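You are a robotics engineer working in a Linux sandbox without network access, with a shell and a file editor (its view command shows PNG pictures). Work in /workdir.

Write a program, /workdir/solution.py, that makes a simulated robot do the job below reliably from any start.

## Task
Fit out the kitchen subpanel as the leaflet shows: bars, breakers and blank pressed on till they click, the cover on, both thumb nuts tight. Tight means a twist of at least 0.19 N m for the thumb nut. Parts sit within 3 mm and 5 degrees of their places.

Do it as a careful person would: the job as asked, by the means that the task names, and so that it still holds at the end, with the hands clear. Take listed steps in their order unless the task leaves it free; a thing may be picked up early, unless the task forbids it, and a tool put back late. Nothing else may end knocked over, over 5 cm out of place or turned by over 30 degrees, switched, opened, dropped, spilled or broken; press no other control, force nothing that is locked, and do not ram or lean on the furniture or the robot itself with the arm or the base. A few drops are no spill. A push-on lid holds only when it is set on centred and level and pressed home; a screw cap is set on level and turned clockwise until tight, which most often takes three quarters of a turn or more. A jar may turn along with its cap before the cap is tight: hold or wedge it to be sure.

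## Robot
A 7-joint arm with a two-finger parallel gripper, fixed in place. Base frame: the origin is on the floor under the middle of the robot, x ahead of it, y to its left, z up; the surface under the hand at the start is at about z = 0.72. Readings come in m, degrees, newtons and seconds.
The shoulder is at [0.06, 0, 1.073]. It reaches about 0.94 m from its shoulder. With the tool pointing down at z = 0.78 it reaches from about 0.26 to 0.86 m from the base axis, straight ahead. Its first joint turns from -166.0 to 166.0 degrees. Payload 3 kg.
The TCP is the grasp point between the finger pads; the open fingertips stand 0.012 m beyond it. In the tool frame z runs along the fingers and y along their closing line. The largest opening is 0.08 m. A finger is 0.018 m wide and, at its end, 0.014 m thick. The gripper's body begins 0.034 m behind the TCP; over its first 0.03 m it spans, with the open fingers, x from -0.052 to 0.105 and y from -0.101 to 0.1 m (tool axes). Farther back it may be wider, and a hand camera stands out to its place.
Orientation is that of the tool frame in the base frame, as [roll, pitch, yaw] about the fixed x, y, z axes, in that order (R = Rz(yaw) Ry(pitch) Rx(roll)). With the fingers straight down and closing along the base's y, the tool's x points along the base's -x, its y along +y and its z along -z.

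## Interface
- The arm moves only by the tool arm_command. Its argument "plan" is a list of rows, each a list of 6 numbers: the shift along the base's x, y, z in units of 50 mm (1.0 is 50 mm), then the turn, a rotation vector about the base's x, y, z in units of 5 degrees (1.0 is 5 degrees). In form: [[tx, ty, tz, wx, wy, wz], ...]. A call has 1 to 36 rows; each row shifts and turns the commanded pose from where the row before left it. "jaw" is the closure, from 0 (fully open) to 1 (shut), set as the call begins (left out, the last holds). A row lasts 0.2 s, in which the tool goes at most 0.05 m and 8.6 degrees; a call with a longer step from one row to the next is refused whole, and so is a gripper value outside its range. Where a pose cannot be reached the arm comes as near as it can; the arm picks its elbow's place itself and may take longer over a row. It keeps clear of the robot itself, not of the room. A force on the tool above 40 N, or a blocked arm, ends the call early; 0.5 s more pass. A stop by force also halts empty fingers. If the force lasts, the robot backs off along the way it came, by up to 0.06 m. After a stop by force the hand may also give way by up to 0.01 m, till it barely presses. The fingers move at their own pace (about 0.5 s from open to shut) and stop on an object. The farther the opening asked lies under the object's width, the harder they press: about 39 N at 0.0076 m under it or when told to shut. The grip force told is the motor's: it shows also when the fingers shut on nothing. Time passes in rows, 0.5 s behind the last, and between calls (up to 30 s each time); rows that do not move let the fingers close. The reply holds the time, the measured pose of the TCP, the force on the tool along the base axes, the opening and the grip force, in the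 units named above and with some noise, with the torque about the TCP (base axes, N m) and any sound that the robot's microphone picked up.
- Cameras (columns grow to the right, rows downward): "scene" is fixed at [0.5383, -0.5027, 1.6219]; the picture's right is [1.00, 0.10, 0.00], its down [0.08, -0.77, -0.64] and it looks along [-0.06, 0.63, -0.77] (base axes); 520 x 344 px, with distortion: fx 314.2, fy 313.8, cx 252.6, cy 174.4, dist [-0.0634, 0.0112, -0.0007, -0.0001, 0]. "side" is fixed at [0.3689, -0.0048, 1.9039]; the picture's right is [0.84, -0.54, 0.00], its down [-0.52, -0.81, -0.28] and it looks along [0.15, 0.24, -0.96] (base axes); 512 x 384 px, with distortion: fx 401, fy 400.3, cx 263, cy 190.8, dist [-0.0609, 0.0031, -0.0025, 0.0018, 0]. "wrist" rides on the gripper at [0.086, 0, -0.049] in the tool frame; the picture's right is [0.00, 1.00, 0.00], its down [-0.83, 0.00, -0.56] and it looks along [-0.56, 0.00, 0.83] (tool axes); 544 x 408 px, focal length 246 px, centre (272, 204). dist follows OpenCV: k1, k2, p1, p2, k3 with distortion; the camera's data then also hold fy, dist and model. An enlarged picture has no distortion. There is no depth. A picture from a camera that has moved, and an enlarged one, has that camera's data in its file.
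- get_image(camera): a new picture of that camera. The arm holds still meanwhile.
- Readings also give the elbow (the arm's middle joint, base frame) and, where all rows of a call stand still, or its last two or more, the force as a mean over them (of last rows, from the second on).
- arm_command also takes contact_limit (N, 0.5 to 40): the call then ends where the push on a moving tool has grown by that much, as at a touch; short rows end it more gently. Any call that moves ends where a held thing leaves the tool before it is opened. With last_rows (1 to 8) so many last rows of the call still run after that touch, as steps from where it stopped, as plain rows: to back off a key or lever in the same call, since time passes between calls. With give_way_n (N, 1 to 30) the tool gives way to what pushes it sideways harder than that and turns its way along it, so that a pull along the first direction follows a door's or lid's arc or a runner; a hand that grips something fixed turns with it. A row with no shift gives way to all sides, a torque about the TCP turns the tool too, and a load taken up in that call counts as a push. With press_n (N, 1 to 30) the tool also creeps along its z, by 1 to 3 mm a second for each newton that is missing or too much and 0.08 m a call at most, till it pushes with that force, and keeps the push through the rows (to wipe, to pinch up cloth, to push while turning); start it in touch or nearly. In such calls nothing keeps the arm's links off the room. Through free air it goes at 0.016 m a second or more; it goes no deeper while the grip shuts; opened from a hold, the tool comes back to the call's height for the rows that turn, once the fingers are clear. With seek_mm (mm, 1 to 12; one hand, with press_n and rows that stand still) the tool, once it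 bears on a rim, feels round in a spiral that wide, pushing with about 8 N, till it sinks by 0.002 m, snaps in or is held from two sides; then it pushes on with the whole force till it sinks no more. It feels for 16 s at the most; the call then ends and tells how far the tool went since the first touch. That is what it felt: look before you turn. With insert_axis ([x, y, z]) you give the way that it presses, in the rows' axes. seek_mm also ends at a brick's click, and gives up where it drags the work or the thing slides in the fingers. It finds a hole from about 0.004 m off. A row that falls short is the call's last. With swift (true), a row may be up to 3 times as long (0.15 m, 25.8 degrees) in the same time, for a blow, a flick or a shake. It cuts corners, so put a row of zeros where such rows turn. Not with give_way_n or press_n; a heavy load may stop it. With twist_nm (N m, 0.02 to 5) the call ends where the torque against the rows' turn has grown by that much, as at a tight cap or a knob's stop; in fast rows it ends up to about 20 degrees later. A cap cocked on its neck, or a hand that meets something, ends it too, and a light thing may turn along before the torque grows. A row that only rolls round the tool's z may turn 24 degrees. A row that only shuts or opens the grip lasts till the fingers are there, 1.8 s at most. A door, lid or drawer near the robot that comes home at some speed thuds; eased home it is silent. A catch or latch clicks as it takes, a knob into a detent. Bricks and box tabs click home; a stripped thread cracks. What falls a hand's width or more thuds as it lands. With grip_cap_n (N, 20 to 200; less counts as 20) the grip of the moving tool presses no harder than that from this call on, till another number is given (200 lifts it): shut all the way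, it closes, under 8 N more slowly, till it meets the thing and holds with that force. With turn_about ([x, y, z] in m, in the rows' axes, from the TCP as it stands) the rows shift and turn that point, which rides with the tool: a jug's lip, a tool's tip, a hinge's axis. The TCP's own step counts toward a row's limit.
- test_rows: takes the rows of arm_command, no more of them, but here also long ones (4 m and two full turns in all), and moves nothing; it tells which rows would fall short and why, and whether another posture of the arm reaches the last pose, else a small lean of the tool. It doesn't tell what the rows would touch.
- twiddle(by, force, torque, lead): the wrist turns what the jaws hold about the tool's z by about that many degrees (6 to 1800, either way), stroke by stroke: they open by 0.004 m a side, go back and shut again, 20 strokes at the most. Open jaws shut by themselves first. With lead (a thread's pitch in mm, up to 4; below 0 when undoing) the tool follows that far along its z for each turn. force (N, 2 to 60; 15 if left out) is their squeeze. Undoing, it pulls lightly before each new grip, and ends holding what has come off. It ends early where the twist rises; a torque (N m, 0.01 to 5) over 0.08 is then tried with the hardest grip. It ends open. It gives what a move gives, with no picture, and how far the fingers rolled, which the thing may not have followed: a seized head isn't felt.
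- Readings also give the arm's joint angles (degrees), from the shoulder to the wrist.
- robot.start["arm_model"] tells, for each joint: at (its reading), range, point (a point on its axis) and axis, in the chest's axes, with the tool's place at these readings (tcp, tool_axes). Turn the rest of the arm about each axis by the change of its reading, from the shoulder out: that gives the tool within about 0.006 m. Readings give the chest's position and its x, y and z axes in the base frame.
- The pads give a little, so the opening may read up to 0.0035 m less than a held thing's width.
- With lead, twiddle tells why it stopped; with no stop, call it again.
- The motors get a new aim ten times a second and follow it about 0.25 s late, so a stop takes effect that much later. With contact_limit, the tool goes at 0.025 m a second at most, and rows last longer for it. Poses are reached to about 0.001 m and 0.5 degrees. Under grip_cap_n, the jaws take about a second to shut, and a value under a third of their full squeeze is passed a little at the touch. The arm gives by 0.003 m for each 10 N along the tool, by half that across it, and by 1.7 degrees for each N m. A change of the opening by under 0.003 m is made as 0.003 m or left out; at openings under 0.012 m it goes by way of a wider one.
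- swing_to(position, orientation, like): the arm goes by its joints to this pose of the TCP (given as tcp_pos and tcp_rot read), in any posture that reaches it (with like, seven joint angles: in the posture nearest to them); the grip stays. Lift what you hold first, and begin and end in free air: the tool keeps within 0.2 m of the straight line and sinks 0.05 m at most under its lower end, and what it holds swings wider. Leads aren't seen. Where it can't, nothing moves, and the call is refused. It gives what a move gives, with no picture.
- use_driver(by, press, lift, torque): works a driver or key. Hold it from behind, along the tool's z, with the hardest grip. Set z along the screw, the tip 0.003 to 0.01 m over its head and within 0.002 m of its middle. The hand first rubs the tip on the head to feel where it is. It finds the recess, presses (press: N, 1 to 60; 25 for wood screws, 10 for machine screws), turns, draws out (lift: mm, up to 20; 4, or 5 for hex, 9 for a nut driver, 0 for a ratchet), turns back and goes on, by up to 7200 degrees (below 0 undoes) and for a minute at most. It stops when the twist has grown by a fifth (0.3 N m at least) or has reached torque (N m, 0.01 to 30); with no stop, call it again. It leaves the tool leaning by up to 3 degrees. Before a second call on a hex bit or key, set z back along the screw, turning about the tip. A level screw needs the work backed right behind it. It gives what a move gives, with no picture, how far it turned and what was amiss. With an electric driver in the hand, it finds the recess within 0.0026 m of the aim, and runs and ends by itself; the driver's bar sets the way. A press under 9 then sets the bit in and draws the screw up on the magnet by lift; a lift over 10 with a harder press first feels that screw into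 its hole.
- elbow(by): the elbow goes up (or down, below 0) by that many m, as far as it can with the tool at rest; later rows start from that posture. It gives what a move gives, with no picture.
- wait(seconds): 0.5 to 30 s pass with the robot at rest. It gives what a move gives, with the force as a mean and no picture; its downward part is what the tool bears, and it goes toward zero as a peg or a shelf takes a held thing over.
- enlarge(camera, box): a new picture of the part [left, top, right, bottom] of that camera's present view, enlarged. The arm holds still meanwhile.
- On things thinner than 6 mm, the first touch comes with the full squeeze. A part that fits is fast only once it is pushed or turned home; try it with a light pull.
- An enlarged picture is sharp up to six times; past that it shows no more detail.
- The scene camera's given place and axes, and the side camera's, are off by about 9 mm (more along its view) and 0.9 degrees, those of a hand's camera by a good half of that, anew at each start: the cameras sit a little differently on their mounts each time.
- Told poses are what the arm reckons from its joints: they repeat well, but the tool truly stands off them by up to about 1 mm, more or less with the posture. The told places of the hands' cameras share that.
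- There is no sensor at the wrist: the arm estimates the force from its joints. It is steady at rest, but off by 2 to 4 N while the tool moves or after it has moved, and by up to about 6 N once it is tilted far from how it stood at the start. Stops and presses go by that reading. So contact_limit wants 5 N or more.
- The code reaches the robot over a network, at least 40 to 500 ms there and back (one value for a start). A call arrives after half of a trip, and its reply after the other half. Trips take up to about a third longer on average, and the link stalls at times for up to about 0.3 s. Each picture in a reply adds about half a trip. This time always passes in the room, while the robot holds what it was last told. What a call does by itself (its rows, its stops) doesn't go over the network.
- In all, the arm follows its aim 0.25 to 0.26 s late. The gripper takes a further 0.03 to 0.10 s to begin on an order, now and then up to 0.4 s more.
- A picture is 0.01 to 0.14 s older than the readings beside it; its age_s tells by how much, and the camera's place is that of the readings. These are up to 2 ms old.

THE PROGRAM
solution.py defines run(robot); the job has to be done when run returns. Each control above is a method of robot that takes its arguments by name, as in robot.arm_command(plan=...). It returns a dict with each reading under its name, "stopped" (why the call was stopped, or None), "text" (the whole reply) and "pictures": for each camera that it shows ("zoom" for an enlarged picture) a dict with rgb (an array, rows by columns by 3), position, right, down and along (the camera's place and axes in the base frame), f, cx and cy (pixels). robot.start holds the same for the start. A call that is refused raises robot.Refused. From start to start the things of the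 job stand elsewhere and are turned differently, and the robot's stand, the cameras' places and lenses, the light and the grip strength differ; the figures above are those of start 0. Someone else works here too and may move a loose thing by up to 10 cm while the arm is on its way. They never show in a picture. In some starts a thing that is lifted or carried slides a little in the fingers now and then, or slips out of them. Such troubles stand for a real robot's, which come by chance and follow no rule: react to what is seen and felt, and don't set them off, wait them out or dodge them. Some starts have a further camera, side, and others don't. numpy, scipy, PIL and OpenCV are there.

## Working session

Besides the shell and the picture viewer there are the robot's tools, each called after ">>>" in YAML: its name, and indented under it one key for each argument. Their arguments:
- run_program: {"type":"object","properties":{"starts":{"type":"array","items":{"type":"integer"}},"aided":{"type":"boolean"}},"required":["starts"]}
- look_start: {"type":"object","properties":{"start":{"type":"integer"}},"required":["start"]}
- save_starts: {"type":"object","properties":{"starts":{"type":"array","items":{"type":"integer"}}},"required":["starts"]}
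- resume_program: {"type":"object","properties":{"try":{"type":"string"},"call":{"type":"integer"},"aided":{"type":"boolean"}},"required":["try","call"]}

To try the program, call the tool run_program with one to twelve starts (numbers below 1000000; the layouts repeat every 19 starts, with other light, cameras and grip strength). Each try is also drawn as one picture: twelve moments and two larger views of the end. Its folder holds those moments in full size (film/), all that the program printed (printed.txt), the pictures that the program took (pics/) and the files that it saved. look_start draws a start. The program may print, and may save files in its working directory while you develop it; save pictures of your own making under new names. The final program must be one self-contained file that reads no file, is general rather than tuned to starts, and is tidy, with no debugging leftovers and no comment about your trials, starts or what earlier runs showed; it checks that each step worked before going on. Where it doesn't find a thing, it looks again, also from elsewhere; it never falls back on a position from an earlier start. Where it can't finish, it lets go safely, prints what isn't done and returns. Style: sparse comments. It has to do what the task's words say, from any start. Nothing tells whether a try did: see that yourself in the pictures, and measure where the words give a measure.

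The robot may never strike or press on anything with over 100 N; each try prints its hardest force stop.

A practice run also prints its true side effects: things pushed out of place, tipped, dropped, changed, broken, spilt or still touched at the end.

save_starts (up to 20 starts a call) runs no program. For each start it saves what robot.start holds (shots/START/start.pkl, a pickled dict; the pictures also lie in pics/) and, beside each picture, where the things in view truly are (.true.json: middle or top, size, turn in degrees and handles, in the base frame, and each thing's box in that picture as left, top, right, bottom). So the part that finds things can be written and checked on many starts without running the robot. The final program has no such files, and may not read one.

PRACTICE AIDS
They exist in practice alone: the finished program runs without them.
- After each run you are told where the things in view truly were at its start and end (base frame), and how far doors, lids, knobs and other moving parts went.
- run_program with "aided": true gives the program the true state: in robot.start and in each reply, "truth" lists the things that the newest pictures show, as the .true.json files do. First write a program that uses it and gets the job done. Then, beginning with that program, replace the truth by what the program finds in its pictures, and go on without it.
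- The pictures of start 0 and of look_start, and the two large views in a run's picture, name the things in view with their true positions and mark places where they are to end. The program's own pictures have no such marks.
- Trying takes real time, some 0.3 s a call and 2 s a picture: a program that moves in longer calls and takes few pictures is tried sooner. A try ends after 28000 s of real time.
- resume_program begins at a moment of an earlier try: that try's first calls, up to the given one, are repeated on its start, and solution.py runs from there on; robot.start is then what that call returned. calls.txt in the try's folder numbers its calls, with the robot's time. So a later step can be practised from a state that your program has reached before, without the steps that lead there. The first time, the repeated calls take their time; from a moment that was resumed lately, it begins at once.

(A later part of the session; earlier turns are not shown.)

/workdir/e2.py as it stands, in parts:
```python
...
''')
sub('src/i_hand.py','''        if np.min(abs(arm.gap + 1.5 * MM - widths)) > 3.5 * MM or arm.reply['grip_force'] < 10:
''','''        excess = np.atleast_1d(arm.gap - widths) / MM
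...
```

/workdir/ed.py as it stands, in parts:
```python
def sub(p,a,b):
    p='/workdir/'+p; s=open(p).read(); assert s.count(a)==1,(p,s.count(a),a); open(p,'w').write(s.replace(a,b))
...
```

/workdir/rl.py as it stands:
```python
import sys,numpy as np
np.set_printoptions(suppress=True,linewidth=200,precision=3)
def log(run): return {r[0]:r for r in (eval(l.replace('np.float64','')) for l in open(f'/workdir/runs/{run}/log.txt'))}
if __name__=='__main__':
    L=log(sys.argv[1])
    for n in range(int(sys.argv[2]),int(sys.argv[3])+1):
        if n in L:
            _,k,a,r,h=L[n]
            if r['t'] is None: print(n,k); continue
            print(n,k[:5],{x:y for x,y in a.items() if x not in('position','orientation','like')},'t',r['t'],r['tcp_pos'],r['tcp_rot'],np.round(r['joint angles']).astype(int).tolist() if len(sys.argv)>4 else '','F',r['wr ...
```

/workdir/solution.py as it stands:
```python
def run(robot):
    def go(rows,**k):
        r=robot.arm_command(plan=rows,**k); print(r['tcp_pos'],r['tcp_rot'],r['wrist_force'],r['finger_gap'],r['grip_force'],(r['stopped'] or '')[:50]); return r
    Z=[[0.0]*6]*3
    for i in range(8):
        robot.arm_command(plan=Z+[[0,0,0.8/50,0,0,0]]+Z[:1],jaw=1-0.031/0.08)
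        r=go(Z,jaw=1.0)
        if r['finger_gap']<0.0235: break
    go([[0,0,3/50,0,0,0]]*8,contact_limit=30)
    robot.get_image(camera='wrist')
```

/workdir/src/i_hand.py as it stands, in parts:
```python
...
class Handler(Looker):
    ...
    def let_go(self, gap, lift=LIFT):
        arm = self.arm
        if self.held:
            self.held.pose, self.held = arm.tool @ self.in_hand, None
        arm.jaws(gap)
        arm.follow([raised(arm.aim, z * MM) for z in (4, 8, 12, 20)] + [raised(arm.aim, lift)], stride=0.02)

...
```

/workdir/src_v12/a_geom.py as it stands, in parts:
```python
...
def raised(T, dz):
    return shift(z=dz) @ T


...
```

```bash
cd /workdir; head -c 1500 runs/058_start4013/printed.txt; echo; python3 rl.py 058_start4013 20 75 | cut -c1-230
```

```text
Trouble: the ground bar met something over its place.
Trouble: the ground bar was not gripped.
Trouble: the ground bar was not gripped.
Trouble: the ground bar was not gripped.
Trouble: the ground bar was not gripped.
Trouble: the ground bar was not gripped.
Trouble: the ground bar was not gripped.
Trouble: the ground bar was not gripped.
Trouble: the ground bar was not gripped.
Trouble: the ground bar was not gripped.
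Trouble: the ground bar was not gripped.
Trouble: the ground bar was not gripped.
Trouble: the ground bar was not gripped.
Trouble: the ground bar was not gripped.
Trouble: the ground bar was not gripped.
Trouble: the ground bar was not gripped.
Giving up: the ground bar was not gripped. Not fitted: ground bar, neutral bar, double breaker, red breaker, blue breaker, yellow breaker, yellow breaker, red breaker, blue breaker, cover, thumb nut, thumb nut, blank.

20 enlarge
21 swing {} t 38.3 [0.6258, 0.1313, 0.8913] [-174.6, -6.7, 155.0]  F [0.3, -1.2, -0.9] Mz -0.19 gap 0.08  
22 swing {} t 40.2 [0.6554, 0.1189, 0.914] [179.7, -32.0, 179.7]  F [-0.7, -0.1, -0.7] Mz -0.13 gap 0.08  
23 enlarge
24 swing {} t 42.2 [0.6213, 0.1113, 0.8934] [-175.4, -9.1, 177.0]  F [1.9, -1.3, -0.4] Mz -0.11 gap 0.08  
25 swing {} t 44.0 [0.531, 0.1199, 0.8949] [-180.0, 12.2, 179.6]  F [2.4, 0.6, -1.8] Mz -0.03 gap 0.08  
26 get_image
27 swing {} t 45.8 [0.559, 0.1198, 0.908] [-165.2, -5.0, -135.6]  F [-0.3, 0.5, 0.1] Mz -0.15 gap 0.08  
28 get_image
29 swing {} t 47.9 [0.6188, 0.1366, 0.9177] [179.9, -25.1, -95.6]  F [-0.8, -0.8, -1.5] Mz -0.14 gap 0.08  
30 get_image
31 swing {} t 50.5 [0.6482, 0.0745, 0.9097] [180.0, -0.1, -55.4]  F [0.2, 1.0, -1.8] Mz -0.15 gap 0.08  
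32 enlarge
33 swing {} t 59.1 [0.6492, 0.3199, 0.9507] [-175.7, -17.1, -14.3]  F [1.4, -1.4, -1.8] Mz -0.01 gap 0.08  
34 swing {} t 60.6 [0.5124, 0.5786, 1.003] [-180.0, -34.0, 29.9]  F [2.8, -1.3, -0.5] Mz 0.39 gap 0.08  
35 get_image
36 swing {} t 64.1 [0.7137, 0.4489, 0.9442] [179.7, 14.1, -120.4]  F [1.1, -0.2, -1.5] Mz 0.04 gap 0.08  
37 get_image
38 swing {} t 66.9 [0.7627, 0.3701, 1.0023] [179.7, -33.9, -29.5]  F [2.2, 0.4, -2.0] Mz -0.19 gap 0.08  
39 get_image
40 swing {} t 69.0 [0.5282, 0.3867, 1.003] [-179.7, -34.0, -60.1]  F [1.5, -0.4, -0.6] Mz 0.01 gap 0.08  
41 get_image
42 swing {} t 71.7 [0.5493, 0.1434, 1.0024] [179.9, -34.0, -90.0]  F [-0.6, -0.8, -1.3] Mz 0.06 gap 0.08  
43 get_image
44 swing {} t 73.8 [0.7781, 0.1375, 1.0021] [179.7, -33.8, -59.8]  F [-0.7, -0.5, -1.5] Mz 0.0 gap 0.08  
45 get_image
46 swing {} t 76.2 [0.7996, -0.1048, 1.0031] [-179.8, -33.9, -90.1]  F [-0.2, -1.5, 0.9] Mz -0.12 gap 0.08  
47 get_image
48 swing {} t 79.3 [0.5714, -0.112, 1.0023] [-180.0, -34.0, -120.1]  F [-2.0, 0.8, -0.9] Mz 0.17 gap 0.08  
49 get_image
50 swing {} t 81.1 [0.5702, -0.3625, 1.0028] [179.8, -34.0, -120.2]  F [-0.7, 0.1, -1.5] Mz -0.11 gap 0.08  
51 get_image
52 swing {} t 83.6 [0.7992, -0.3568, 1.0029] [179.9, -33.9, -89.9]  F [-2.6, -0.5, -0.7] Mz -0.03 gap 0.08  
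53 get_image
54 swing {} t 115.4 [0.8792, 0.0668, 0.9208] [179.8, -34.1, -59.9]  F [2.1, -1.4, -0.4] Mz -0.12 gap 0.08  
55 swing {} t 117.3 [0.7262, 0.4658, 0.84] [-179.8, -34.0, -30.1]  F [2.1, 0.4, -1.8] Mz 0.06 gap 0.08  
56 get_image
57 enlarge
58 swing {} t 126.0 [0.7095, 0.4013, 0.8663] [-179.8, -34.0, -60.1]  F [1.4, 1.9, -0.6] Mz -0.22 gap 0.08  
59 get_image
60 enlarge
61 arm_c {'plan': 3, 'jaw': 0.2875000000000001} t 129.4 [0.7094, 0.4012, 0.8665] [-180.0, -34.1, -59.9]  F [1.0, 1.6, 0.0] Mz -0.21 gap 0.057  
62 swing {} t 130.9 [0.7315, 0.3625, 0.8339] [-179.8, -0.1, -94.4]  F [0.7, 0.6, -0.8] Mz -0.1 gap 0.057  
63 get_image
64 arm_c {'plan': 1} t 132.1 [0.7314, 0.363, 0.8292] [-179.8, -0.2, -94.2]  F [0.6, 0.6, 0.1] Mz -0.07 gap 0.057  
65 arm_c {'plan': 2, 'contact_limit': 9} t 134.7 [0.732, 0.3635, 0.779] [-179.8, -0.2, -94.2]  F [1.7, -0.3, 0.3] Mz -0.03 gap 0.057  
66 arm_c {'plan': 3, 'jaw': 1.0} t 136.1 [0.7321, 0.3634, 0.779] [180.0, -0.2, -94.3]  F [2.4, 0.1, -0.1] Mz 0.01 gap 0.0438  
67 arm_c {'plan': 4} t 137.5 [0.7313, 0.363, 0.834] [-179.9, -0.2, -94.3]  F [1.4, 0.7, -3.4] Mz -0.12 gap 0.0438  
68 swing {} t 139.4 [0.5402, 0.5244, 0.8543] [180.0, 0.0, -119.7]  F [3.2, 1.0, -3.2] Mz -0.09 gap 0.0438  
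69 enlarge
70 arm_c {'plan': 2, 'contact_limit': 7} t 143.2 [0.5403, 0.525, 0.7845] [179.9, -1.0, -119.6]  F [0.8, 0.3, -1.8] Mz 0.22 gap 0.0438  
71 arm_c {'plan': 4, 'contact_limit': 6} t 144.7 [0.5404, 0.5247, 0.7793] [179.9, -1.0, -119.7]  F [1.8, -1.6, -2.6] Mz 0.01 gap 0.0438  
72 arm_c {'plan': 3, 'jaw': 0.2875000000000001} t 146.1 [0.5405, 0.5248, 0.7793] [179.9, -1.0, -119.6]  F [1.3, -1.7, 0.2] Mz 0.02 gap 0.0566  
73 arm_c {'plan': 6} t 147.9 [0.5401, 0.5247, 0.8338] [179.9, -1.0, -119.7]  F [0.7, 0.4, -1.0] Mz -0.19 gap 0.0566  
74 arm_c {'plan': 1} t 148.8 [0.5402, 0.5249, 0.8585] [179.9, -1.0, -119.7]  F [1.7, -0.7, -0.7] Mz -0.02 gap 0.0566  
75 swing {} t 151.5 [0.7279, 0.4644, 0.8397] [179.9, -33.9, -30.1]  F [2.1, 0.2, -1.5] Mz -0.06 gap 0.0566  
```

```bash
cd /workdir; python3 rl.py 058_start4013 96 150 | cut -c1-250
```

```text
96 arm_c {'plan': 3, 'jaw': 1.0} t 183.2 [0.7651, 0.4578, 0.7458] [179.9, -20.0, 3.4]  F [3.0, -0.2, -0.5] Mz 0.26 gap 0.0112  
97 arm_c {'plan': 4} t 184.6 [0.7653, 0.4579, 0.8006] [179.9, -19.9, 3.4]  F [1.2, -0.5, -1.1] Mz 0.09 gap 0.0112  
98 swing {} t 186.2 [0.7408, 0.3738, 0.8216] [-180.0, -19.9, -20.1]  F [1.9, 0.7, -2.4] Mz -0.13 gap 0.0112  
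99 arm_c {'plan': 3, 'contact_limit': 7} t 189.7 [0.7406, 0.3743, 0.7502] [-180.0, -19.9, -20.0]  F [0.5, 1.3, 0.1] Mz 0.04 gap 0.0112  
100 arm_c {'plan': 4, 'contact_limit': 6} t 191.1 [0.7408, 0.3745, 0.7458] [-180.0, -19.9, -20.0]  F [0.9, -0.3, -0.9] Mz 0.07 gap 0.0112  
101 arm_c {'plan': 3, 'jaw': 0.6925} t 192.5 [0.7408, 0.3744, 0.7454] [-180.0, -19.9, -20.0]  F [1.5, -0.2, -1.0] Mz 0.02 gap 0.024  
102 arm_c {'plan': 6} t 194.3 [0.7399, 0.3746, 0.8001] [-180.0, -19.9, -20.0]  F [1.7, 0.0, -1.8] Mz 0.02 gap 0.024  
103 swing {} t 195.9 [0.7026, 0.3968, 0.8427] [-179.7, -33.9, -30.3]  F [3.4, -1.0, -1.3] Mz -0.07 gap 0.024  
104 get_image
105 enlarge
106 arm_c {'plan': 3, 'jaw': 0.6925} t 199.2 [0.7026, 0.3967, 0.843] [-179.8, -33.8, -30.2]  F [3.1, -1.1, -1.3] Mz -0.08 gap 0.024  
107 swing {} t 203.2 [0.7404, 0.3743, 0.7993] [-180.0, -0.2, 160.1]  F [1.0, -0.4, -1.5] Mz -0.01 gap 0.024  
108 get_image
109 arm_c {'plan': 1} t 204.3 [0.7406, 0.3745, 0.7947] [-180.0, -0.1, 160.2]  F [1.3, 0.8, 0.3] Mz 0.03 gap 0.024  
110 arm_c {'plan': 2, 'contact_limit': 9} t 206.9 [0.7408, 0.3747, 0.7446] [-180.0, -0.1, 160.1]  F [0.1, 0.0, 1.0] Mz 0.09 gap 0.024  
111 arm_c {'plan': 3, 'jaw': 1.0} t 208.3 [0.7407, 0.3746, 0.7444] [-180.0, -0.1, 160.1]  F [0.2, 0.1, 1.0] Mz 0.07 gap 0.0112  
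112 arm_c {'plan': 4} t 209.7 [0.7406, 0.3746, 0.7994] [-179.9, -0.2, 160.2]  F [2.0, -0.2, -2.6] Mz 0.0 gap 0.0112  
113 arm_c {'plan': 2} t 211.0 [0.7408, 0.3746, 0.8498] [-180.0, -0.1, 160.1]  F [0.3, -0.3, -1.9] Mz -0.13 gap 0.0112  
114 swing {} t 213.3 [0.7124, 0.229, 0.8608] [-179.9, -0.2, -145.4]  F [2.1, 0.9, -1.3] Mz -0.04 gap 0.0112  
115 swing {} t 215.6 [0.6065, 0.0995, 0.8611] [179.9, 0.0, -90.2]  F [1.7, 0.6, 0.2] Mz -0.07 gap 0.0112  
116 arm_c {'plan': 1} t 216.4 [0.6073, 0.0998, 0.8366] [179.9, -0.1, -90.2]  F [1.0, 0.5, 0.1] Mz -0.01 gap 0.0112  
117 enlarge
118 arm_c {'plan': 5, 'contact_limit': 8} t 222.2 [0.5485, 0.0998, 0.7836] [179.6, -0.4, -90.2]  F [2.7, -0.2, -0.8] Mz -0.15 gap 0.0 stopped in row 5: the held thing left the tool; the commanded pose is  
119 arm_c {'plan': 3, 'jaw': 1.0} t 223.4 [0.5485, 0.0998, 0.7835] [179.6, -0.4, -90.2]  F [2.7, -0.3, -0.8] Mz -0.16 gap 0.0  
120 arm_c {'plan': 6} t 225.2 [0.5486, 0.1005, 0.8904] [179.6, -0.4, -90.2]  F [2.3, 0.8, -2.5] Mz -0.18 gap 0.0  
121 swing {} t 227.5 [0.5265, 0.1377, 0.9427] [179.9, -34.1, -59.9]  F [0.5, -0.5, -3.6] Mz -0.1 gap 0.0  
122 get_image
123 swing {} t 231.0 [0.5183, 0.0473, 0.8876] [179.8, 2.1, -119.9]  F [2.5, 2.2, -0.1] Mz 0.07 gap 0.0  
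124 get_image
125 arm_c {'plan': 3, 'jaw': 0.0} t 234.3 [0.5183, 0.0475, 0.8877] [179.9, 2.0, -119.8]  F [2.5, 2.2, 0.0] Mz 0.07 gap 0.08  
126 swing {} t 238.1 [0.6186, 0.1011, 0.9177] [180.0, -24.6, 94.4]  F [0.7, 0.2, -0.4] Mz -0.01 gap 0.08  
127 get_image
128 swing {} t 240.1 [0.5408, 0.1505, 0.8976] [167.8, 8.0, 134.7]  F [4.1, -0.4, 0.2] Mz -0.17 gap 0.08  
129 enlarge
130 swing {} t 242.2 [0.6261, 0.1325, 0.8912] [-174.8, -6.8, 155.6]  F [0.0, 1.2, -2.0] Mz -0.4 gap 0.08  
131 swing {} t 243.9 [0.6562, 0.1193, 0.914] [179.8, -32.1, 179.6]  F [-1.7, 0.1, 0.5] Mz -0.17 gap 0.08  
132 enlarge
133 swing {} t 245.9 [0.6223, 0.1116, 0.8929] [-175.1, -9.1, 177.0]  F [0.5, -1.0, -0.9] Mz 0.08 gap 0.08  
134 swing {} t 247.7 [0.5306, 0.1193, 0.8945] [-179.8, 12.2, 179.4]  F [3.3, 1.2, -0.3] Mz -0.01 gap 0.08  
135 get_image
136 swing {} t 249.6 [0.5588, 0.1203, 0.9074] [-165.3, -5.3, -135.2]  F [1.8, 1.8, -1.5] Mz -0.15 gap 0.08  
137 get_image
138 swing {} t 251.7 [0.6197, 0.1367, 0.9173] [179.6, -25.1, -95.5]  F [0.1, 0.5, -0.1] Mz -0.1 gap 0.08  
139 get_image
140 swing {} t 254.4 [0.6486, 0.0743, 0.9103] [179.9, 0.1, -55.4]  F [0.2, 1.8, -1.9] Mz -0.01 gap 0.08  
141 enlarge
142 arm_c {'plan': 3, 'jaw': 0.5537500000000001} t 268.5 [0.6485, 0.0742, 0.9101] [179.9, 0.1, -55.5]  F [0.2, 2.0, -1.5] Mz 0.03 gap 0.0358  
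143 swing {} t 270.2 [0.5672, 0.099, 0.8367] [178.7, -0.3, -89.3]  F [2.4, 0.8, -0.6] Mz -0.09 gap 0.0358  
144 arm_c {'plan': 1} t 271.0 [0.5675, 0.0993, 0.8118] [178.7, -0.3, -89.2]  F [0.8, -0.4, 1.3] Mz 0.13 gap 0.0358  
145 get_image
146 arm_c {'plan': 1} t 272.1 [0.5674, 0.0991, 0.8063] [178.6, -0.3, -89.2]  F [1.3, -1.4, -0.9] Mz 0.08 gap 0.0358  
147 arm_c {'plan': 2, 'contact_limit': 9} t 274.7 [0.5659, 0.0992, 0.7566] [178.6, -0.3, -89.2]  F [1.9, 0.4, 1.4] Mz 0.37 gap 0.0358  
148 arm_c {'plan': 8, 'jaw': 1.0, 'grip_cap_n': 20, 'give_way_n': 8} t 281.7 [0.5688, 0.0991, 0.7563] [179.4, -0.1, -89.9]  F [8.4, 2.4, -1.6] Mz 0.03 gap 0.0256  
149 arm_c {'plan': 1, 'grip_cap_n': 200} t 283.1 [0.5689, 0.0991, 0.7563] [179.5, -0.1, -90.0]  F [8.6, 2.6, -2.0] Mz 0.22 gap 0.0253  
150 arm_c {'plan': 3, 'jaw': 1.0} t 284.3 [0.5689, 0.0991, 0.7564] [179.5, -0.1, -90.0]  F [8.6, 2.0, -1.8] Mz 0.1 gap 0.0253  
```

```bash
cd /workdir; cp -r src src_v13; python3 - <<'E'
from ed import sub
sub('src/i_hand.py',"for z in (4, 8, 12, 20)] + [raised(arm.aim, lift)], stride=0.02)","for z in (4, 8, 12, 16, 22, 30)] + [raised(arm.aim, lift)], stride=0.02)")
E
./build.sh; awk 'length>124' solution.py | wc -l; awk '{print length}' solution.py | sort -n | tail -3; grep -n "open(\|pickle\|import " solution.py; grep -n "print(" solution.py; grep -c "#" solution.py; grep -n "# " solution.py | head -40; python3 -m pyflakes solution.py 2>&1 | head
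```

```text
2607 solution.py
0
124
124
124
3:import collections
4:import contextlib
5:import functools
6:import itertools
8:import cv2
9:import numpy as np
10:from scipy.spatial import ConvexHull, cKDTree
11:from scipy.spatial.transform import Rotation
2579:                print(f'Trouble: {last}.')
2603:        print(f'Giving up: {trouble}. Not fitted: {", ".join(kind.name for kind, _ in STEPS[done:])}.')
2605:        print('The subpanel is fitted out.')
17
18:# ---------------------------------------------------------------- poses
87:# ---------------------------------------------------------------- shapes
234:# ---------------------------------------------------------------- the things, in mm
346:# ---------------------------------------------------------------- pictures
512:# ---------------------------------------------------------------- finding things by their tones
576:    if kind is NEUTRAL_BAR:  # its sides mirror the bench
757:# ---------------------------------------------------------------- finding parts that have fallen anyhow
969:# ---------------------------------------------------------------- the arm
1152:# ---------------------------------------------------------------- what stands on the bench
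1167:        self.doubted_at = np.full(3, np.inf)  # a place at which a single picture did not show it well
1351:# ---------------------------------------------------------------- looking
1669:# ---------------------------------------------------------------- ways to hold the parts
1914:# ---------------------------------------------------------------- picking up and setting down
2075:            elif self.over_panel(thing.centre) and 0.01 < gain < 0.031:  # it will turn about what stops it
2176:        if kind is BLANK:  # black in black fingers: only its slide along them can be told
2237:# ---------------------------------------------------------------- the job
2261:        self.local = None  # the panel's pose as last seen from close by
python3.13: No module named pyflakes
```

>>> run_program:
  starts: [5001,5002,5003,5004,5005,5006,5007,5008,5009,5010,5011,5012]

```text
start 5001: the program ran to its end; ended at 1716 s after 935 calls; force stops 2, the hardest at 45 N; side effects: none; picture: runs/061_start5001/film.png
truly, at the start (base frame, m): subpanel cover middle [0.661, -0.213, 0.737], turned 8.0 degrees; neutral bar middle [0.656, 0.597, 0.728], turned 25.0 degrees; ground bar middle [0.766, 0.443, 0.728], turned 0.0 degrees; double breaker middle [0.731, 0.363, 0.754], turned -94.0 degrees; red breaker middle [0.638, 0.336, 0.732], turned 116.0 degrees; blue breaker middle [0.619, 0.455, 0.732], turned -104.0 degrees; yellow breaker middle [0.451, 0.479, 0.732], turned -9.0 degrees; yellow breaker middle [0.522, 0.412, 0.732], turned -128.0 degrees; red breaker middle [0.417, 0.331, 0.732], turned -158.0 degrees; blue breaker middle [0.788, 0.221, 0.732], turned 33.0 degrees; thumb nut middle [0.453, 0.235, 0.728], turned 147.0 degrees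; thumb nut middle [0.457, -0.029, 0.728], turned 167.0 degrees; filler blank middle [0.476, 0.606, 0.732], turned -103.0 degrees
truly, at the end (base frame, m): subpanel cover middle [0.621, 0.1, 0.805], turned 90.0 degrees; neutral bar middle [0.692, 0.1, 0.746], turned 90.0 degrees; ground bar middle [0.548, 0.1, 0.746], turned -90.0 degrees; double breaker middle [0.62, 0.19, 0.776], turned -90.0 degrees; red breaker middle [0.62, 0.152, 0.776], turned -90.0 degrees; blue breaker middle [0.62, 0.126, 0.776], turned -90.0 degrees; yellow breaker middle [0.62, 0.048, 0.776], turned -90.0 degrees; yellow breaker middle [0.62, 0.074, 0.776], turned -90.0 degrees; red breaker middle [0.62, 0.023, 0.776], turned -90.0 degrees; blue breaker middle [0.62, -0.003, 0.776], turned -90.0 degrees; thumb nut middle [0.62, -0.038, 0.799], turned -159.0 degrees; thumb nut middle [0.62, 0.238, 0.799], turned -25.0 degrees; filler blank middle [0.621, 0.1, 0.799], turned -90.0 degrees
Trouble: the arm did not arrive (stopped in row 2: the force on the tool passed its limit at 45 N (the readings are from after the stop); the commanded pose is now the measured one).
Trouble: the arm did not arrive (the held thing left the tool; the commanded pose is now the measured one).
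Trouble: the arm did not arrive (stopped in row 2: the held thing left the tool; the commanded pose is now the measured one).
Trouble: the arm did not arrive (stopped in row 2: the held thing left the tool; the commanded pose is now the measured one).
Trouble: the arm did not arrive (the held thing left the tool; the commanded pose is now the measured one).
The subpanel is fitted out.

start 5002: the program ran to its end; ended at 1723 s after 890 calls; force stops 2, the hardest at 81 N; side effects: none; picture: runs/061_start5002/film.png
truly, at the start (base frame, m): subpanel cover middle [0.781, 0.166, 0.737], turned 137.0 degrees; neutral bar middle [-0.001, 0.564, 0.728], turned -63.0 degrees; ground bar middle [-0.022, 0.49, 0.728], turned -45.0 degrees; double breaker middle [0.152, 0.738, 0.745], turned -77.0 degrees; red breaker middle [0.276, 0.606, 0.732], turned -32.0 degrees; blue breaker middle [0.198, 0.272, 0.732], turned -56.0 degrees; yellow breaker middle [0.225, 0.508, 0.732], turned -90.0 degrees; yellow breaker middle [0.114, 0.439, 0.732], turned -56.0 degrees; red breaker middle [0.084, 0.62, 0.732], turned 133.0 degrees; blue breaker middle [0.337, 0.791, 0.732], turned 53.0 degrees; thumb nut middle [0.347, 0.194, 0.728], turned -26.0 degrees; thumb nut middle [0.205, 0.389, 0.728], turned 162.0 degrees; filler blank middle [0.481, 0.518, 0.732], turned 119.0 degrees
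truly, at the end (base frame, m): subpanel cover middle [0.404, 0.332, 0.805], turned -45.0 degrees; neutral bar middle [0.454, 0.383, 0.746], turned -45.0 degrees; ground bar middle [0.352, 0.281, 0.746], turned -45.0 degrees; double breaker middle [0.339, 0.396, 0.776], turned -45.0 degrees; red breaker middle [0.367, 0.369, 0.776], turned -45.0 degrees; blue breaker middle [0.476, 0.259, 0.776], turned -45.0 degrees; yellow breaker middle [0.44, 0.296, 0.776], turned -45.0 degrees; yellow breaker middle [0.421, 0.314, 0.776], turned -45.0 degrees; red breaker middle [0.458, 0.278, 0.776], turned -45.0 degrees; blue breaker middle [0.385, 0.351, 0.776], turned -45.0 degrees; thumb nut middle [0.501, 0.235, 0.799], turned -102.0 degrees; thumb nut middle [0.306, 0.43, 0.799], turned 50.0 degrees; filler blank middle [0.404, 0.332, 0.799], turned -45.0 degrees
Trouble: the blue breaker was not gripped.
The subpanel is fitted out.

start 5003: the program ran to its end; ended at 1801 s after 899 calls; force stops 0; side effects: none; picture: runs/061_start5003/film.png
truly, at the start (base frame, m): subpanel cover middle [0.883, 0.058, 0.737], turned 81.0 degrees; neutral bar middle [0.218, 0.635, 0.728], turned -127.0 degrees; ground bar middle [0.26, 0.54, 0.728], turned 99.0 degrees; double breaker middle [0.421, 0.539, 0.745], turned 178.0 degrees; red breaker middle [0.593, 0.471, 0.732], turned 30.0 degrees; blue breaker middle [0.385, 0.66, 0.732], turned -157.0 degrees; yellow breaker middle [0.199, 0.4, 0.732], turned 59.0 degrees; yellow breaker middle [0.39, 0.387, 0.754], turned -52.0 degrees; red breaker middle [0.115, 0.544, 0.732], turned 30.0 degrees; blue breaker middle [0.293, 0.333, 0.732], turned 177.0 degrees; thumb nut middle [0.413, 0.159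, 0.728], turned -144.0 degrees; thumb nut middle [0.361, 0.434, 0.728], turned -122.0 degrees; filler blank middle [0.418, 0.795, 0.732], turned 139.0 degrees
truly, at the end (base frame, m): subpanel cover middle [0.545, 0.262, 0.805], turned 135.0 degrees; neutral bar middle [0.595, 0.312, 0.746], turned -45.0 degrees; ground bar middle [0.494, 0.211, 0.746], turned 135.0 degrees; double breaker middle [0.481, 0.325, 0.776], turned -45.0 degrees; red breaker middle [0.508, 0.298, 0.776], turned -45.0 degrees; blue breaker middle [0.617, 0.189, 0.776], turned -45.0 degrees; yellow breaker middle [0.581, 0.225, 0.776], turned -45.0 degrees; yellow breaker middle [0.563, 0.243, 0.776], turned -45.0 degrees; red breaker middle [0.599, 0.207, 0.776], turned -45.0 degrees; blue breaker middle [0.526, 0.28, 0.776], turned -45.0 degrees; thumb nut middle [0.447, 0.359, 0.799], turned 62.0 degrees; thumb nut middle [0.642, 0.164, 0.799], turned 5.0 degrees; filler blank middle [0.545, 0.262, 0.799], turned -45.0 degrees
Trouble: the neutral bar slipped out.
Trouble: the double breaker slipped out.
Trouble: the red breaker slipped out.
The subpanel is fitted out.

start 5004: the program ran to its end; ended at 1381 s after 805 calls; force stops 0; side effects: none; picture: runs/061_start5004/film.png
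truly, at the start (base frame, m): subpanel cover middle [0.814, -0.093, 0.737], turned 35.0 degrees; neutral bar middle [0.198, 0.527, 0.728], turned -47.0 degrees; ground bar middle [0.161, 0.487, 0.728], turned -56.0 degrees; double breaker middle [0.352, 0.654, 0.745], turned 44.0 degrees; red breaker middle [0.117, 0.405, 0.732], turned -166.0 degrees; blue breaker middle [0.31, 0.532, 0.732], turned 133.0 degrees; yellow breaker middle [0.342, 0.368, 0.732], turned 70.0 degrees; yellow breaker middle [0.418, 0.479, 0.732], turned -58.0 degrees; red breaker middle [0.254, 0.277, 0.732], turned -78.0 degrees; blue breaker middle [0.457, 0.404, 0.732], turned 161.0 degrees; thumb nut middle [0.655, 0.038, 0.728], turned 120.0 degrees; thumb nut middle [0.418, 0.322, 0.728], turned 139.0 degrees; filler blank middle [0.483, 0.618, 0.732], turned 22.0 degrees
truly, at the end (base frame, m): subpanel cover middle [0.545, 0.19, 0.805], turned 135.0 degrees; neutral bar middle [0.595, 0.242, 0.746], turned -45.0 degrees; ground bar middle [0.494, 0.14, 0.746], turned -45.0 degrees; double breaker middle [0.481, 0.255, 0.776], turned -45.0 degrees; red breaker middle [0.508, 0.227, 0.776], turned -45.0 degrees; blue breaker middle [0.526, 0.209, 0.776], turned -45.0 degrees; yellow breaker middle [0.581, 0.154, 0.776], turned -45.0 degrees; yellow breaker middle [0.563, 0.173, 0.776], turned -45.0 degrees; red breaker middle [0.599, 0.136, 0.776], turned -45.0 degrees; blue breaker middle [0.617, 0.118, 0.776], turned -45.0 degrees; thumb nut middle [0.447, 0.288, 0.799], turned -166.0 degrees; thumb nut middle [0.642, 0.093, 0.799], turned -160.0 degrees; filler blank middle [0.545, 0.19, 0.799], turned -45.0 degrees
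The subpanel is fitted out.

start 5005: the program ran to its end; ended at 1952 s after 1028 calls; force stops 0; side effects: none; picture: runs/061_start5005/film.png
truly, at the start (base frame, m): subpanel cover middle [0.769, 0.06, 0.737], turned 27.0 degrees; neutral bar middle [0.295, 0.776, 0.728], turned 11.0 degrees; ground bar middle [0.207, 0.564, 0.728], turned 70.0 degrees; double breaker middle [0.327, 0.501, 0.745], turned 74.0 degrees; red breaker middle [0.559, 0.493, 0.732], turned 27.0 degrees; blue breaker middle [0.081, 0.424, 0.732], turned -131.0 degrees; yellow breaker middle [0.057, 0.627, 0.732], turned -23.0 degrees; yellow breaker middle [0.345, 0.631, 0.732], turned -169.0 degrees; red breaker middle [0.264, 0.294, 0.732], turned -24.0 degrees; blue breaker middle [0.256, 0.428, 0.732], turned 51.0 degrees; thumb nut middle [0.655, 0.346, 0.728], turned 7.0 degrees; thumb nut middle [0.184, 0.38, 0.728], turned -76.0 degrees; filler blank middle [0.148, 0.728, 0.732], turned -130.0 degrees
truly, at the end (base frame, m): subpanel cover middle [0.474, 0.331, 0.805], turned 135.0 degrees; neutral bar middle [0.525, 0.383, 0.746], turned -45.0 degrees; ground bar middle [0.423, 0.281, 0.746], turned -45.0 degrees; double breaker middle [0.41, 0.396, 0.776], turned -45.0 degrees; red breaker middle [0.437, 0.369, 0.776], turned -45.0 degrees; blue breaker middle [0.547, 0.259, 0.776], turned -45.0 degrees; yellow breaker middle [0.51, 0.296, 0.776], turned -45.0 degrees; yellow breaker middle [0.492, 0.314, 0.776], turned -45.0 degrees; red breaker middle [0.529, 0.277, 0.776], turned -45.0 degrees; blue breaker middle [0.456, 0.35, 0.776], turned -45.0 degrees; thumb nut middle [0.571, 0.235, 0.799], turned -156.0 degrees; thumb nut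 middle [0.376, 0.43, 0.799], turned 22.0 degrees; filler blank middle [0.474, 0.331, 0.799], turned -45.0 degrees
Trouble: the yellow breaker slipped out.
Trouble: the arm did not arrive (the held thing left the tool; the commanded pose is now the measured one).
Trouble: the red breaker slipped out.
Trouble: the red breaker slipped out.
Trouble: the red breaker slipped out.
Trouble: the arm did not arrive (the held thing left the tool; the commanded pose is now the measured one).
Trouble: something is in the way of the thumb nut.
The subpanel is fitted out.

start 5006: the program ran to its end; ended at 1467 s after 898 calls; force stops 0; side effects: none; picture: runs/061_start5006/film.png
truly, at the start (base frame, m): subpanel cover middle [0.909, 0.027, 0.737], turned 122.0 degrees; neutral bar middle [0.233, 0.43, 0.728], turned -41.0 degrees; ground bar middle [0.307, 0.49, 0.728], turned 72.0 degrees; double breaker middle [0.554, 0.524, 0.745], turned -57.0 degrees; red breaker middle [0.306, 0.635, 0.732], turned -143.0 degrees; blue breaker middle [0.534, 0.684, 0.732], turned 144.0 degrees; yellow breaker middle [0.397, 0.356, 0.732], turned -162.0 degrees; yellow breaker middle [0.461, 0.443, 0.732], turned -101.0 degrees; red breaker middle [0.417, 0.576, 0.732], turned -20.0 degrees; blue breaker middle [0.317, 0.388, 0.754], turned -41.0 degrees; thumb nut middle [0.562, 0.113, 0.728], turned 138.0 degrees; thumb nut middle [0.43, 0.209, 0.728], turned 118.0 degrees; filler blank middle [0.389, 0.715, 0.732], turned 136.0 degrees
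truly, at the end (base frame, m): subpanel cover middle [0.616, 0.261, 0.805], turned -45.0 degrees; neutral bar middle [0.666, 0.313, 0.746], turned 135.0 degrees; ground bar middle [0.564, 0.211, 0.746], turned -45.0 degrees; double breaker middle [0.551, 0.325, 0.776], turned -45.0 degrees; red breaker middle [0.579, 0.298, 0.776], turned -45.0 degrees; blue breaker middle [0.688, 0.189, 0.776], turned -45.0 degrees; yellow breaker middle [0.652, 0.225, 0.776], turned -45.0 degrees; yellow breaker middle [0.633, 0.243, 0.776], turned -45.0 degrees; red breaker middle [0.67, 0.207, 0.776], turned -45.0 degrees; blue breaker middle [0.597, 0.28, 0.776], turned -45.0 degrees; thumb nut middle [0.518, 0.359, 0.799], turned -106.0 degrees; thumb nut middle [0.713, 0.164, 0.799], turned -25.0 degrees; filler blank middle [0.616, 0.261, 0.799], turned 135.0 degrees
Trouble: the arm did not arrive (stopped in row 2: the held thing left the tool; the commanded pose is now the measured one).
Trouble: the neutral bar is not where it was.
The subpanel is fitted out.

start 5007: the program ran to its end; ended at 1480 s after 885 calls; force stops 0; side effects: none; picture: runs/061_start5007/film.png
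truly, at the start (base frame, m): subpanel cover middle [0.678, 0.116, 0.737], turned -141.0 degrees; neutral bar middle [-0.062, 0.589, 0.728], turned -166.0 degrees; ground bar middle [0.05, 0.539, 0.73], turned 34.0 degrees; double breaker middle [0.506, 0.515, 0.745], turned 78.0 degrees; red breaker middle [0.291, 0.501, 0.754], turned -61.0 degrees; blue breaker middle [0.199, 0.506, 0.732], turned 160.0 degrees; yellow breaker middle [0.332, 0.675, 0.732], turned 38.0 degrees; yellow breaker middle [0.087, 0.718, 0.732], turned -80.0 degrees; red breaker middle [0.114, 0.445, 0.754], turned -41.0 degrees; blue breaker middle [0.17, 0.403, 0.732], turned 161.0 degrees; thumb nut middle [0.255, 0.231, 0.728], turned 11.0 degrees; thumb nut middle [0.363, 0.175, 0.728], turned 123.0 degrees; filler blank middle [0.216, 0.626, 0.732], turned 93.0 degrees
truly, at the end (base frame, m): subpanel cover middle [0.403, 0.332, 0.805], turned -45.0 degrees; neutral bar middle [0.454, 0.383, 0.746], turned 135.0 degrees; ground bar middle [0.352, 0.281, 0.746], turned 135.0 degrees; double breaker middle [0.339, 0.396, 0.776], turned -45.0 degrees; red breaker middle [0.458, 0.278, 0.776], turned -45.0 degrees; blue breaker middle [0.476, 0.259, 0.776], turned -45.0 degrees; yellow breaker middle [0.422, 0.314, 0.775], turned -45.0 degrees; yellow breaker middle [0.44, 0.296, 0.776], turned -45.0 degrees; red breaker middle [0.367, 0.369, 0.776], turned -45.0 degrees; blue breaker middle [0.385, 0.351, 0.776], turned -45.0 degrees; thumb nut middle [0.306, 0.43, 0.799], turned 37.0 degrees; thumb nut middle [0.501, 0.235, 0.799], turned -42.0 degrees; filler blank middle [0.403, 0.332, 0.799], turned 136.0 degrees
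Trouble: the ground bar slipped out.
Trouble: the ground bar met something over its place.
Trouble: the arm did not arrive (stopped in row 3: the held thing left the tool; the commanded pose is now the measured one).
The subpanel is fitted out.

start 5008: the program ran to its end; ended at 1408 s after 862 calls; force stops 0; side effects: none; picture: runs/061_start5008/film.png
truly, at the start (base frame, m): subpanel cover middle [0.777, 0.106, 0.737], turned 102.0 degrees; neutral bar middle [0.257, 0.717, 0.73], turned 49.0 degrees; ground bar middle [0.04, 0.645, 0.728], turned -68.0 degrees; double breaker middle [0.435, 0.536, 0.745], turned -109.0 degrees; red breaker middle [0.094, 0.74, 0.732], turned -28.0 degrees; blue breaker middle [-0.078, 0.618, 0.732], turned 172.0 degrees; yellow breaker middle [0.201, 0.473, 0.732], turned -17.0 degrees; yellow breaker middle [0.0, 0.514, 0.732], turned -12.0 degrees; red breaker middle [0.307, 0.617, 0.732], turned -55.0 degrees; blue breaker middle [0.127, 0.566, 0.732], turned 151.0 degrees; thumb nut middle [0.089, 0.486, 0.728], turned -150.0 degrees; thumb nut middle [0.22, 0.289, 0.728], turned -61.0 degrees; filler blank middle [0.316, 0.82, 0.732], turned -130.0 degrees; subpanel leaflet middle [0.581, 0.627, 0.853], turned -41.0 degrees
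truly, at the end (base frame, m): subpanel cover middle [0.404, 0.332, 0.805], turned 135.0 degrees; neutral bar middle [0.454, 0.383, 0.746], turned -45.0 degrees; ground bar middle [0.352, 0.281, 0.746], turned -45.0 degrees; double breaker middle [0.339, 0.396, 0.776], turned -45.0 degrees; red breaker middle [0.367, 0.369, 0.776], turned -44.0 degrees; blue breaker middle [0.385, 0.351, 0.776], turned -45.0 degrees; yellow breaker middle [0.44, 0.296, 0.776], turned -45.0 degrees; yellow breaker middle [0.421, 0.314, 0.776], turned -45.0 degrees; red breaker middle [0.458, 0.278, 0.776], turned -45.0 degrees; blue breaker middle [0.476, 0.259, 0.776], turned -45.0 degrees; thumb nut middle [0.501, 0.235, 0.799], turned -98.0 degrees; thumb nut middle [0.306, 0.43, 0.799], turned 48.0 degrees; filler blank middle [0.404, 0.332, 0.799], turned 135.0 degrees
Trouble: the arm did not arrive (the held thing left the tool; the commanded pose is now the measured one).
Trouble: the yellow breaker slipped out.
The subpanel is fitted out.

start 5009: the program ran to its end; ended at 1333 s after 815 calls; force stops 0; side effects: none; picture: runs/061_start5009/film.png
truly, at the start (base frame, m): subpanel cover middle [0.747, 0.124, 0.737], turned 128.0 degrees; neutral bar middle [0.445, 0.632, 0.728], turned 83.0 degrees; ground bar middle [0.248, 0.613, 0.728], turned -48.0 degrees; double breaker middle [0.343, 0.513, 0.745], turned 139.0 degrees; red breaker middle [0.547, 0.489, 0.732], turned 72.0 degrees; blue breaker middle [0.135, 0.585, 0.732], turned 75.0 degrees; yellow breaker middle [0.204, 0.384, 0.732], turned 150.0 degrees; yellow breaker middle [0.173, 0.752, 0.732], turned -108.0 degrees; red breaker middle [0.009, 0.622, 0.732], turned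 -126.0 degrees; blue breaker middle [0.215, 0.473, 0.732], turned -25.0 degrees; thumb nut middle [0.397, 0.181, 0.728], turned -16.0 degrees; thumb nut middle [0.277, 0.298, 0.728], turned 139.0 degrees; filler blank middle [0.425, 0.755, 0.732], turned -155.0 degrees
truly, at the end (base frame, m): subpanel cover middle [0.474, 0.333, 0.805], turned 135.0 degrees; neutral bar middle [0.525, 0.383, 0.746], turned 135.0 degrees; ground bar middle [0.423, 0.281, 0.746], turned -45.0 degrees; double breaker middle [0.41, 0.396, 0.776], turned -45.0 degrees; red breaker middle [0.437, 0.369, 0.776], turned -45.0 degrees; blue breaker middle [0.547, 0.259, 0.776], turned -45.0 degrees; yellow breaker middle [0.492, 0.314, 0.776], turned -45.0 degrees; yellow breaker middle [0.51, 0.296, 0.776], turned -45.0 degrees; red breaker middle [0.528, 0.278, 0.776], turned -45.0 degrees; blue breaker middle [0.456, 0.351, 0.776], turned -45.0 degrees; thumb nut middle [0.376, 0.43, 0.799], turned 174.0 degrees; thumb nut middle [0.571, 0.235, 0.799], turned -134.0 degrees; filler blank middle [0.474, 0.333, 0.799], turned 135.0 degrees
The subpanel is fitted out.

start 5010: the program ran to its end; ended at 1540 s after 813 calls; force stops 0; side effects: none; picture: runs/061_start5010/film.png
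truly, at the start (base frame, m): subpanel cover middle [0.773, 0.028, 0.737], turned -155.0 degrees; neutral bar middle [0.3, 0.696, 0.728], turned 46.0 degrees; ground bar middle [0.231, 0.517, 0.728], turned 78.0 degrees; double breaker middle [0.405, 0.576, 0.745], turned 145.0 degrees; red breaker middle [0.474, 0.485, 0.732], turned -75.0 degrees; blue breaker middle [0.216, 0.317, 0.732], turned 145.0 degrees; yellow breaker middle [0.566, 0.374, 0.754], turned -122.0 degrees; yellow breaker middle [0.287, 0.223, 0.732], turned 64.0 degrees; red breaker middle [0.116, 0.438, 0.732], turned -142.0 degrees; blue breaker middle [0.154, 0.581, 0.732], turned 167.0 degrees; thumb nut middle [0.346, 0.156, 0.728], turned 140.0 degrees; thumb nut middle [0.291, 0.363, 0.728], turned 78.0 degrees; filler blank middle [0.097, 0.659, 0.732], turned -116.0 degrees
truly, at the end (base frame, m): subpanel cover middle [0.474, 0.261, 0.805], turned -45.0 degrees; neutral bar middle [0.525, 0.312, 0.746], turned -45.0 degrees; ground bar middle [0.423, 0.211, 0.746], turned 135.0 degrees; double breaker middle [0.41, 0.325, 0.776], turned -45.0 degrees; red breaker middle [0.529, 0.207, 0.776], turned -45.0 degrees; blue breaker middle [0.547, 0.189, 0.776], turned -44.0 degrees; yellow breaker middle [0.492, 0.243, 0.776], turned -45.0 degrees; yellow breaker middle [0.51, 0.225, 0.776], turned -45.0 degrees; red breaker middle [0.437, 0.298, 0.776], turned -45.0 degrees; blue breaker middle [0.456, 0.28, 0.776], turned -45.0 degrees; thumb nut middle [0.376, 0.359, 0.799], turned -119.0 degrees; thumb nut middle [0.571, 0.164, 0.799], turned 74.0 degrees; filler blank middle [0.474, 0.261, 0.799], turned 135.0 degrees
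The subpanel is fitted out.

start 5011: the program ran to its end; ended at 6048 s after 2478 calls; force stops 0; side effects: none; picture: runs/061_start5011/film.png
truly, at the start (base frame, m): subpanel cover middle [0.202, -0.522, 0.737], turned -168.0 degrees; neutral bar middle [0.891, -0.021, 0.728], turned 164.0 degrees; ground bar middle [0.589, 0.094, 0.728], turned -135.0 degrees; double breaker middle [0.402, -0.11, 0.745], turned -21.0 degrees; red breaker middle [0.705, 0.147, 0.732], turned 169.0 degrees; blue breaker middle [0.73, -0.263, 0.732], turned 136.0 degrees; yellow breaker middle [0.737, -0.007, 0.732], turned 48.0 degrees; yellow breaker middle [0.668, -0.109, 0.732], turned 15.0 degrees; red breaker middle [0.819, 0.096, 0.732], turned -157.0 degrees; blue breaker middle [0.458, 0.007, 0.732], turned 119.0 degrees; thumb nut middle [0.275, -0.248, 0.728], turned -99.0 degrees; thumb nut middle [0.547, -0.08, 0.728], turned -144.0 degrees; filler blank middle [0.596, 0.02, 0.732], turned -52.0 degrees
truly, at the end (base frame, m): subpanel cover middle [0.474, -0.262, 0.805], turned -135.0 degrees; neutral bar middle [0.525, -0.313, 0.746], turned -135.0 degrees; ground bar middle [0.423, -0.211, 0.746], turned -135.0 degrees; double breaker middle [0.538, -0.198, 0.776], turned -135.0 degrees; red breaker middle [0.51, -0.225, 0.776], turned -135.0 degrees; blue breaker middle [0.492, -0.243, 0.776], turned -135.0 degrees; yellow breaker middle [0.456, -0.28, 0.776], turned -135.0 degrees; yellow breaker middle [0.437, -0.298, 0.776], turned -135.0 degrees; red breaker middle [0.419, -0.316, 0.776], turned -135.0 degrees; blue breaker middle [0.401, -0.335, 0.776], turned -135.0 degrees; thumb nut middle [0.344, -0.266, 0.743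], turned -132.0 degrees; thumb nut middle [0.571, -0.164, 0.799], turned -70.0 degrees; filler blank middle [0.596, 0.02, 0.732], turned -52.0 degrees
Trouble: the arm did not arrive (the held thing left the tool; the commanded pose is now the measured one).
Trouble: the thumb nut cannot be got at.
Trouble: the thumb nut is not to be found.
Trouble: the thumb nut is not to be found.
Trouble: the thumb nut is not to be found.
Trouble: the thumb nut is not to be found.
Trouble: the thumb nut is not to be found.
Trouble: the thumb nut is not to be found.
Trouble: the thumb nut is not to be found.
Trouble: the thumb nut is not to be found.
Trouble: the thumb nut is not to be found.
Trouble: the thumb nut is not to be found.
Trouble: the thumb nut is not to be found.
Trouble: the thumb nut is not to be found.
Trouble: the thumb nut is not to be found.
Trouble: the thumb nut is not to be found.
Trouble: the thumb nut is not to be found.
Giving up: the thumb nut is not to be found. Not fitted: thumb nut, blank.

start 5012: the program ran to its end; ended at 2406 s after 1654 calls; force stops 0; side effects: none; picture: runs/061_start5012/film.png
truly, at the start (base frame, m): subpanel cover middle [0.509, -0.239, 0.737], turned -165.0 degrees; neutral bar middle [0.507, 0.554, 0.728], turned -102.0 degrees; ground bar middle [0.405, 0.474, 0.728], turned 97.0 degrees; double breaker middle [0.764, 0.244, 0.745], turned 23.0 degrees; red breaker middle [0.689, 0.507, 0.732], turned -43.0 degrees; blue breaker middle [0.485, 0.315, 0.732], turned 112.0 degrees; yellow breaker middle [0.416, 0.611, 0.732], turned 168.0 degrees; yellow breaker middle [0.473, 0.425, 0.732], turned 4.0 degrees; red breaker middle [0.646, 0.303, 0.732], turned -85.0 degrees; blue breaker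 middle [0.321, 0.405, 0.732], turned -157.0 degrees; thumb nut middle [0.374, 0.239, 0.728], turned 72.0 degrees; thumb nut middle [0.385, 0.129, 0.728], turned -74.0 degrees; filler blank middle [0.617, 0.389, 0.732], turned -146.0 degrees
truly, at the end (base frame, m): subpanel cover middle [0.509, -0.239, 0.737], turned -165.0 degrees; neutral bar middle [0.592, 0.1, 0.746], turned -90.0 degrees; ground bar middle [0.448, 0.1, 0.746], turned 90.0 degrees; double breaker middle [0.807, 0.242, 0.753], turned 94.0 degrees; red breaker middle [0.689, 0.507, 0.732], turned -43.0 degrees; blue breaker middle [0.485, 0.315, 0.732], turned 112.0 degrees; yellow breaker middle [0.416, 0.611, 0.732], turned 168.0 degrees; yellow breaker middle [0.473, 0.425, 0.732], turned 4.0 degrees; red breaker middle [0.646, 0.303, 0.732], turned 99.0 degrees; blue breaker middle [0.321, 0.405, 0.732], turned -157.0 degrees; thumb nut middle [0.374, 0.239, 0.728], turned 72.0 degrees; thumb nut middle [0.385, 0.129, 0.728], turned -74.0 degrees; filler blank middle [0.617, 0.389, 0.732], turned -146.0 degrees
Trouble: the arm did not arrive (the held thing left the tool; the commanded pose is now the measured one).
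Trouble: the double breaker is not to be found.
Trouble: the double breaker is not to be found.
Trouble: the double breaker is not to be found.
Trouble: the double breaker is not to be found.
Trouble: the double breaker is not to be found.
Trouble: the double breaker is not to be found.
Trouble: the double breaker is not to be found.
Trouble: the double breaker is not to be found.
Trouble: the double breaker is not to be found.
Trouble: the double breaker is not to be found.
Trouble: the double breaker is not to be found.
Trouble: the double breaker is not to be found.
Trouble: the double breaker is not to be found.
Trouble: the double breaker is not to be found.
Trouble: the double breaker is not to be found.
Giving up: the double breaker is not to be found. Not fitted: double breaker, red breaker, blue breaker, yellow breaker, yellow breaker, red breaker, blue breaker, cover, thumb nut, thumb nut, blank.
```

```bash
cd /workdir; cp solution.py final_v3.py
ls runs/061_start5012 | head; ls runs/061_start5012/pics | wc -l; head -5 runs/061_start5012/calls.txt; cat off.py; cat showu.py
```

```text
calls.txt
film
film.png
pics
printed.txt
solution.py
1444
1 2.4 s swing_to
2 2.6 s get_image
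3 4.2 s swing_to
4 4.5 s get_image
5 7.2 s swing_to
exec(open('/workdir/showu.py').read().split("if __name__")[0])
import os
class Still:
    class Refused(Exception): pass
    def __init__(s,n): s.start=pickle.load(open(f'/workdir/shots/{n}/start.pkl','rb'))
def offline(run,near=None):
    """Fitter with panel, mount and wood rebuilt from the pictures of an untraced run; get(call, gap)."""
    s=int(run.split('start')[1]); j=Fitter(Still(s)); P=callpics(run); ns=sorted(P)
    def get(n,gap=0.08):
        v=View(picture(P[n]),None,gap,j.arm.mount); v.tool=v.told@inv(j.arm.camera)
        if j.wood is not None: v.maps=tone_maps(v.rgb,j.wood)
        return v
    far=[get(n) for n in ns[:7]]
    j.wood=bench_colour(np.vstack([v.rgb[::3,::3].reshape(-1,3) for v in far]),60)
    far=[get(n) for n in ns[:7]]
    for _,j.panel in seek(far,PANEL,[],0.72,2):
        if apply(inv(j.panel),j.linkage.shoulder)[1]>0: j.panel=j.panel@shift(y=0.04)@spin(EZ,180)
        j.things=[Thing(LEAFLET,find_leaflet(far,j.panel))]
        near=[get(n) for n in ns[7:15]]
        if j.measure_panel(near):
            j.measure_wood(far); j.empty_panel=near; break
    return j,get,ns
exec(open('/workdir/replay.py').read())
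import sys
def callpics(run):
    L=[l.split() for l in open(f'/workdir/runs/{run}/calls.txt')]
    ns=[int(l[0]) for l in L if l[-1] in('get_image','enlarge')]
    return dict(zip(ns,pics(run)))
if __name__=='__main__':
    ims=[]
    for arg in sys.argv[3:]:
        run,ns=arg.split(':'); P=callpics(run)
        for n in eval('['+ns+']'):
            n=max(m for m in P if m<=n); im=cv2.resize(cv2.imread(P[n]),(544,408)); cv2.putText(im,f'{run[9:]}:{n}',(3,24),0,0.8,(0,255,255),2); ims.append(im)
    mont(ims,'/workdir/v/a.png',int(sys.argv[1]),float(sys.argv[2]))
```

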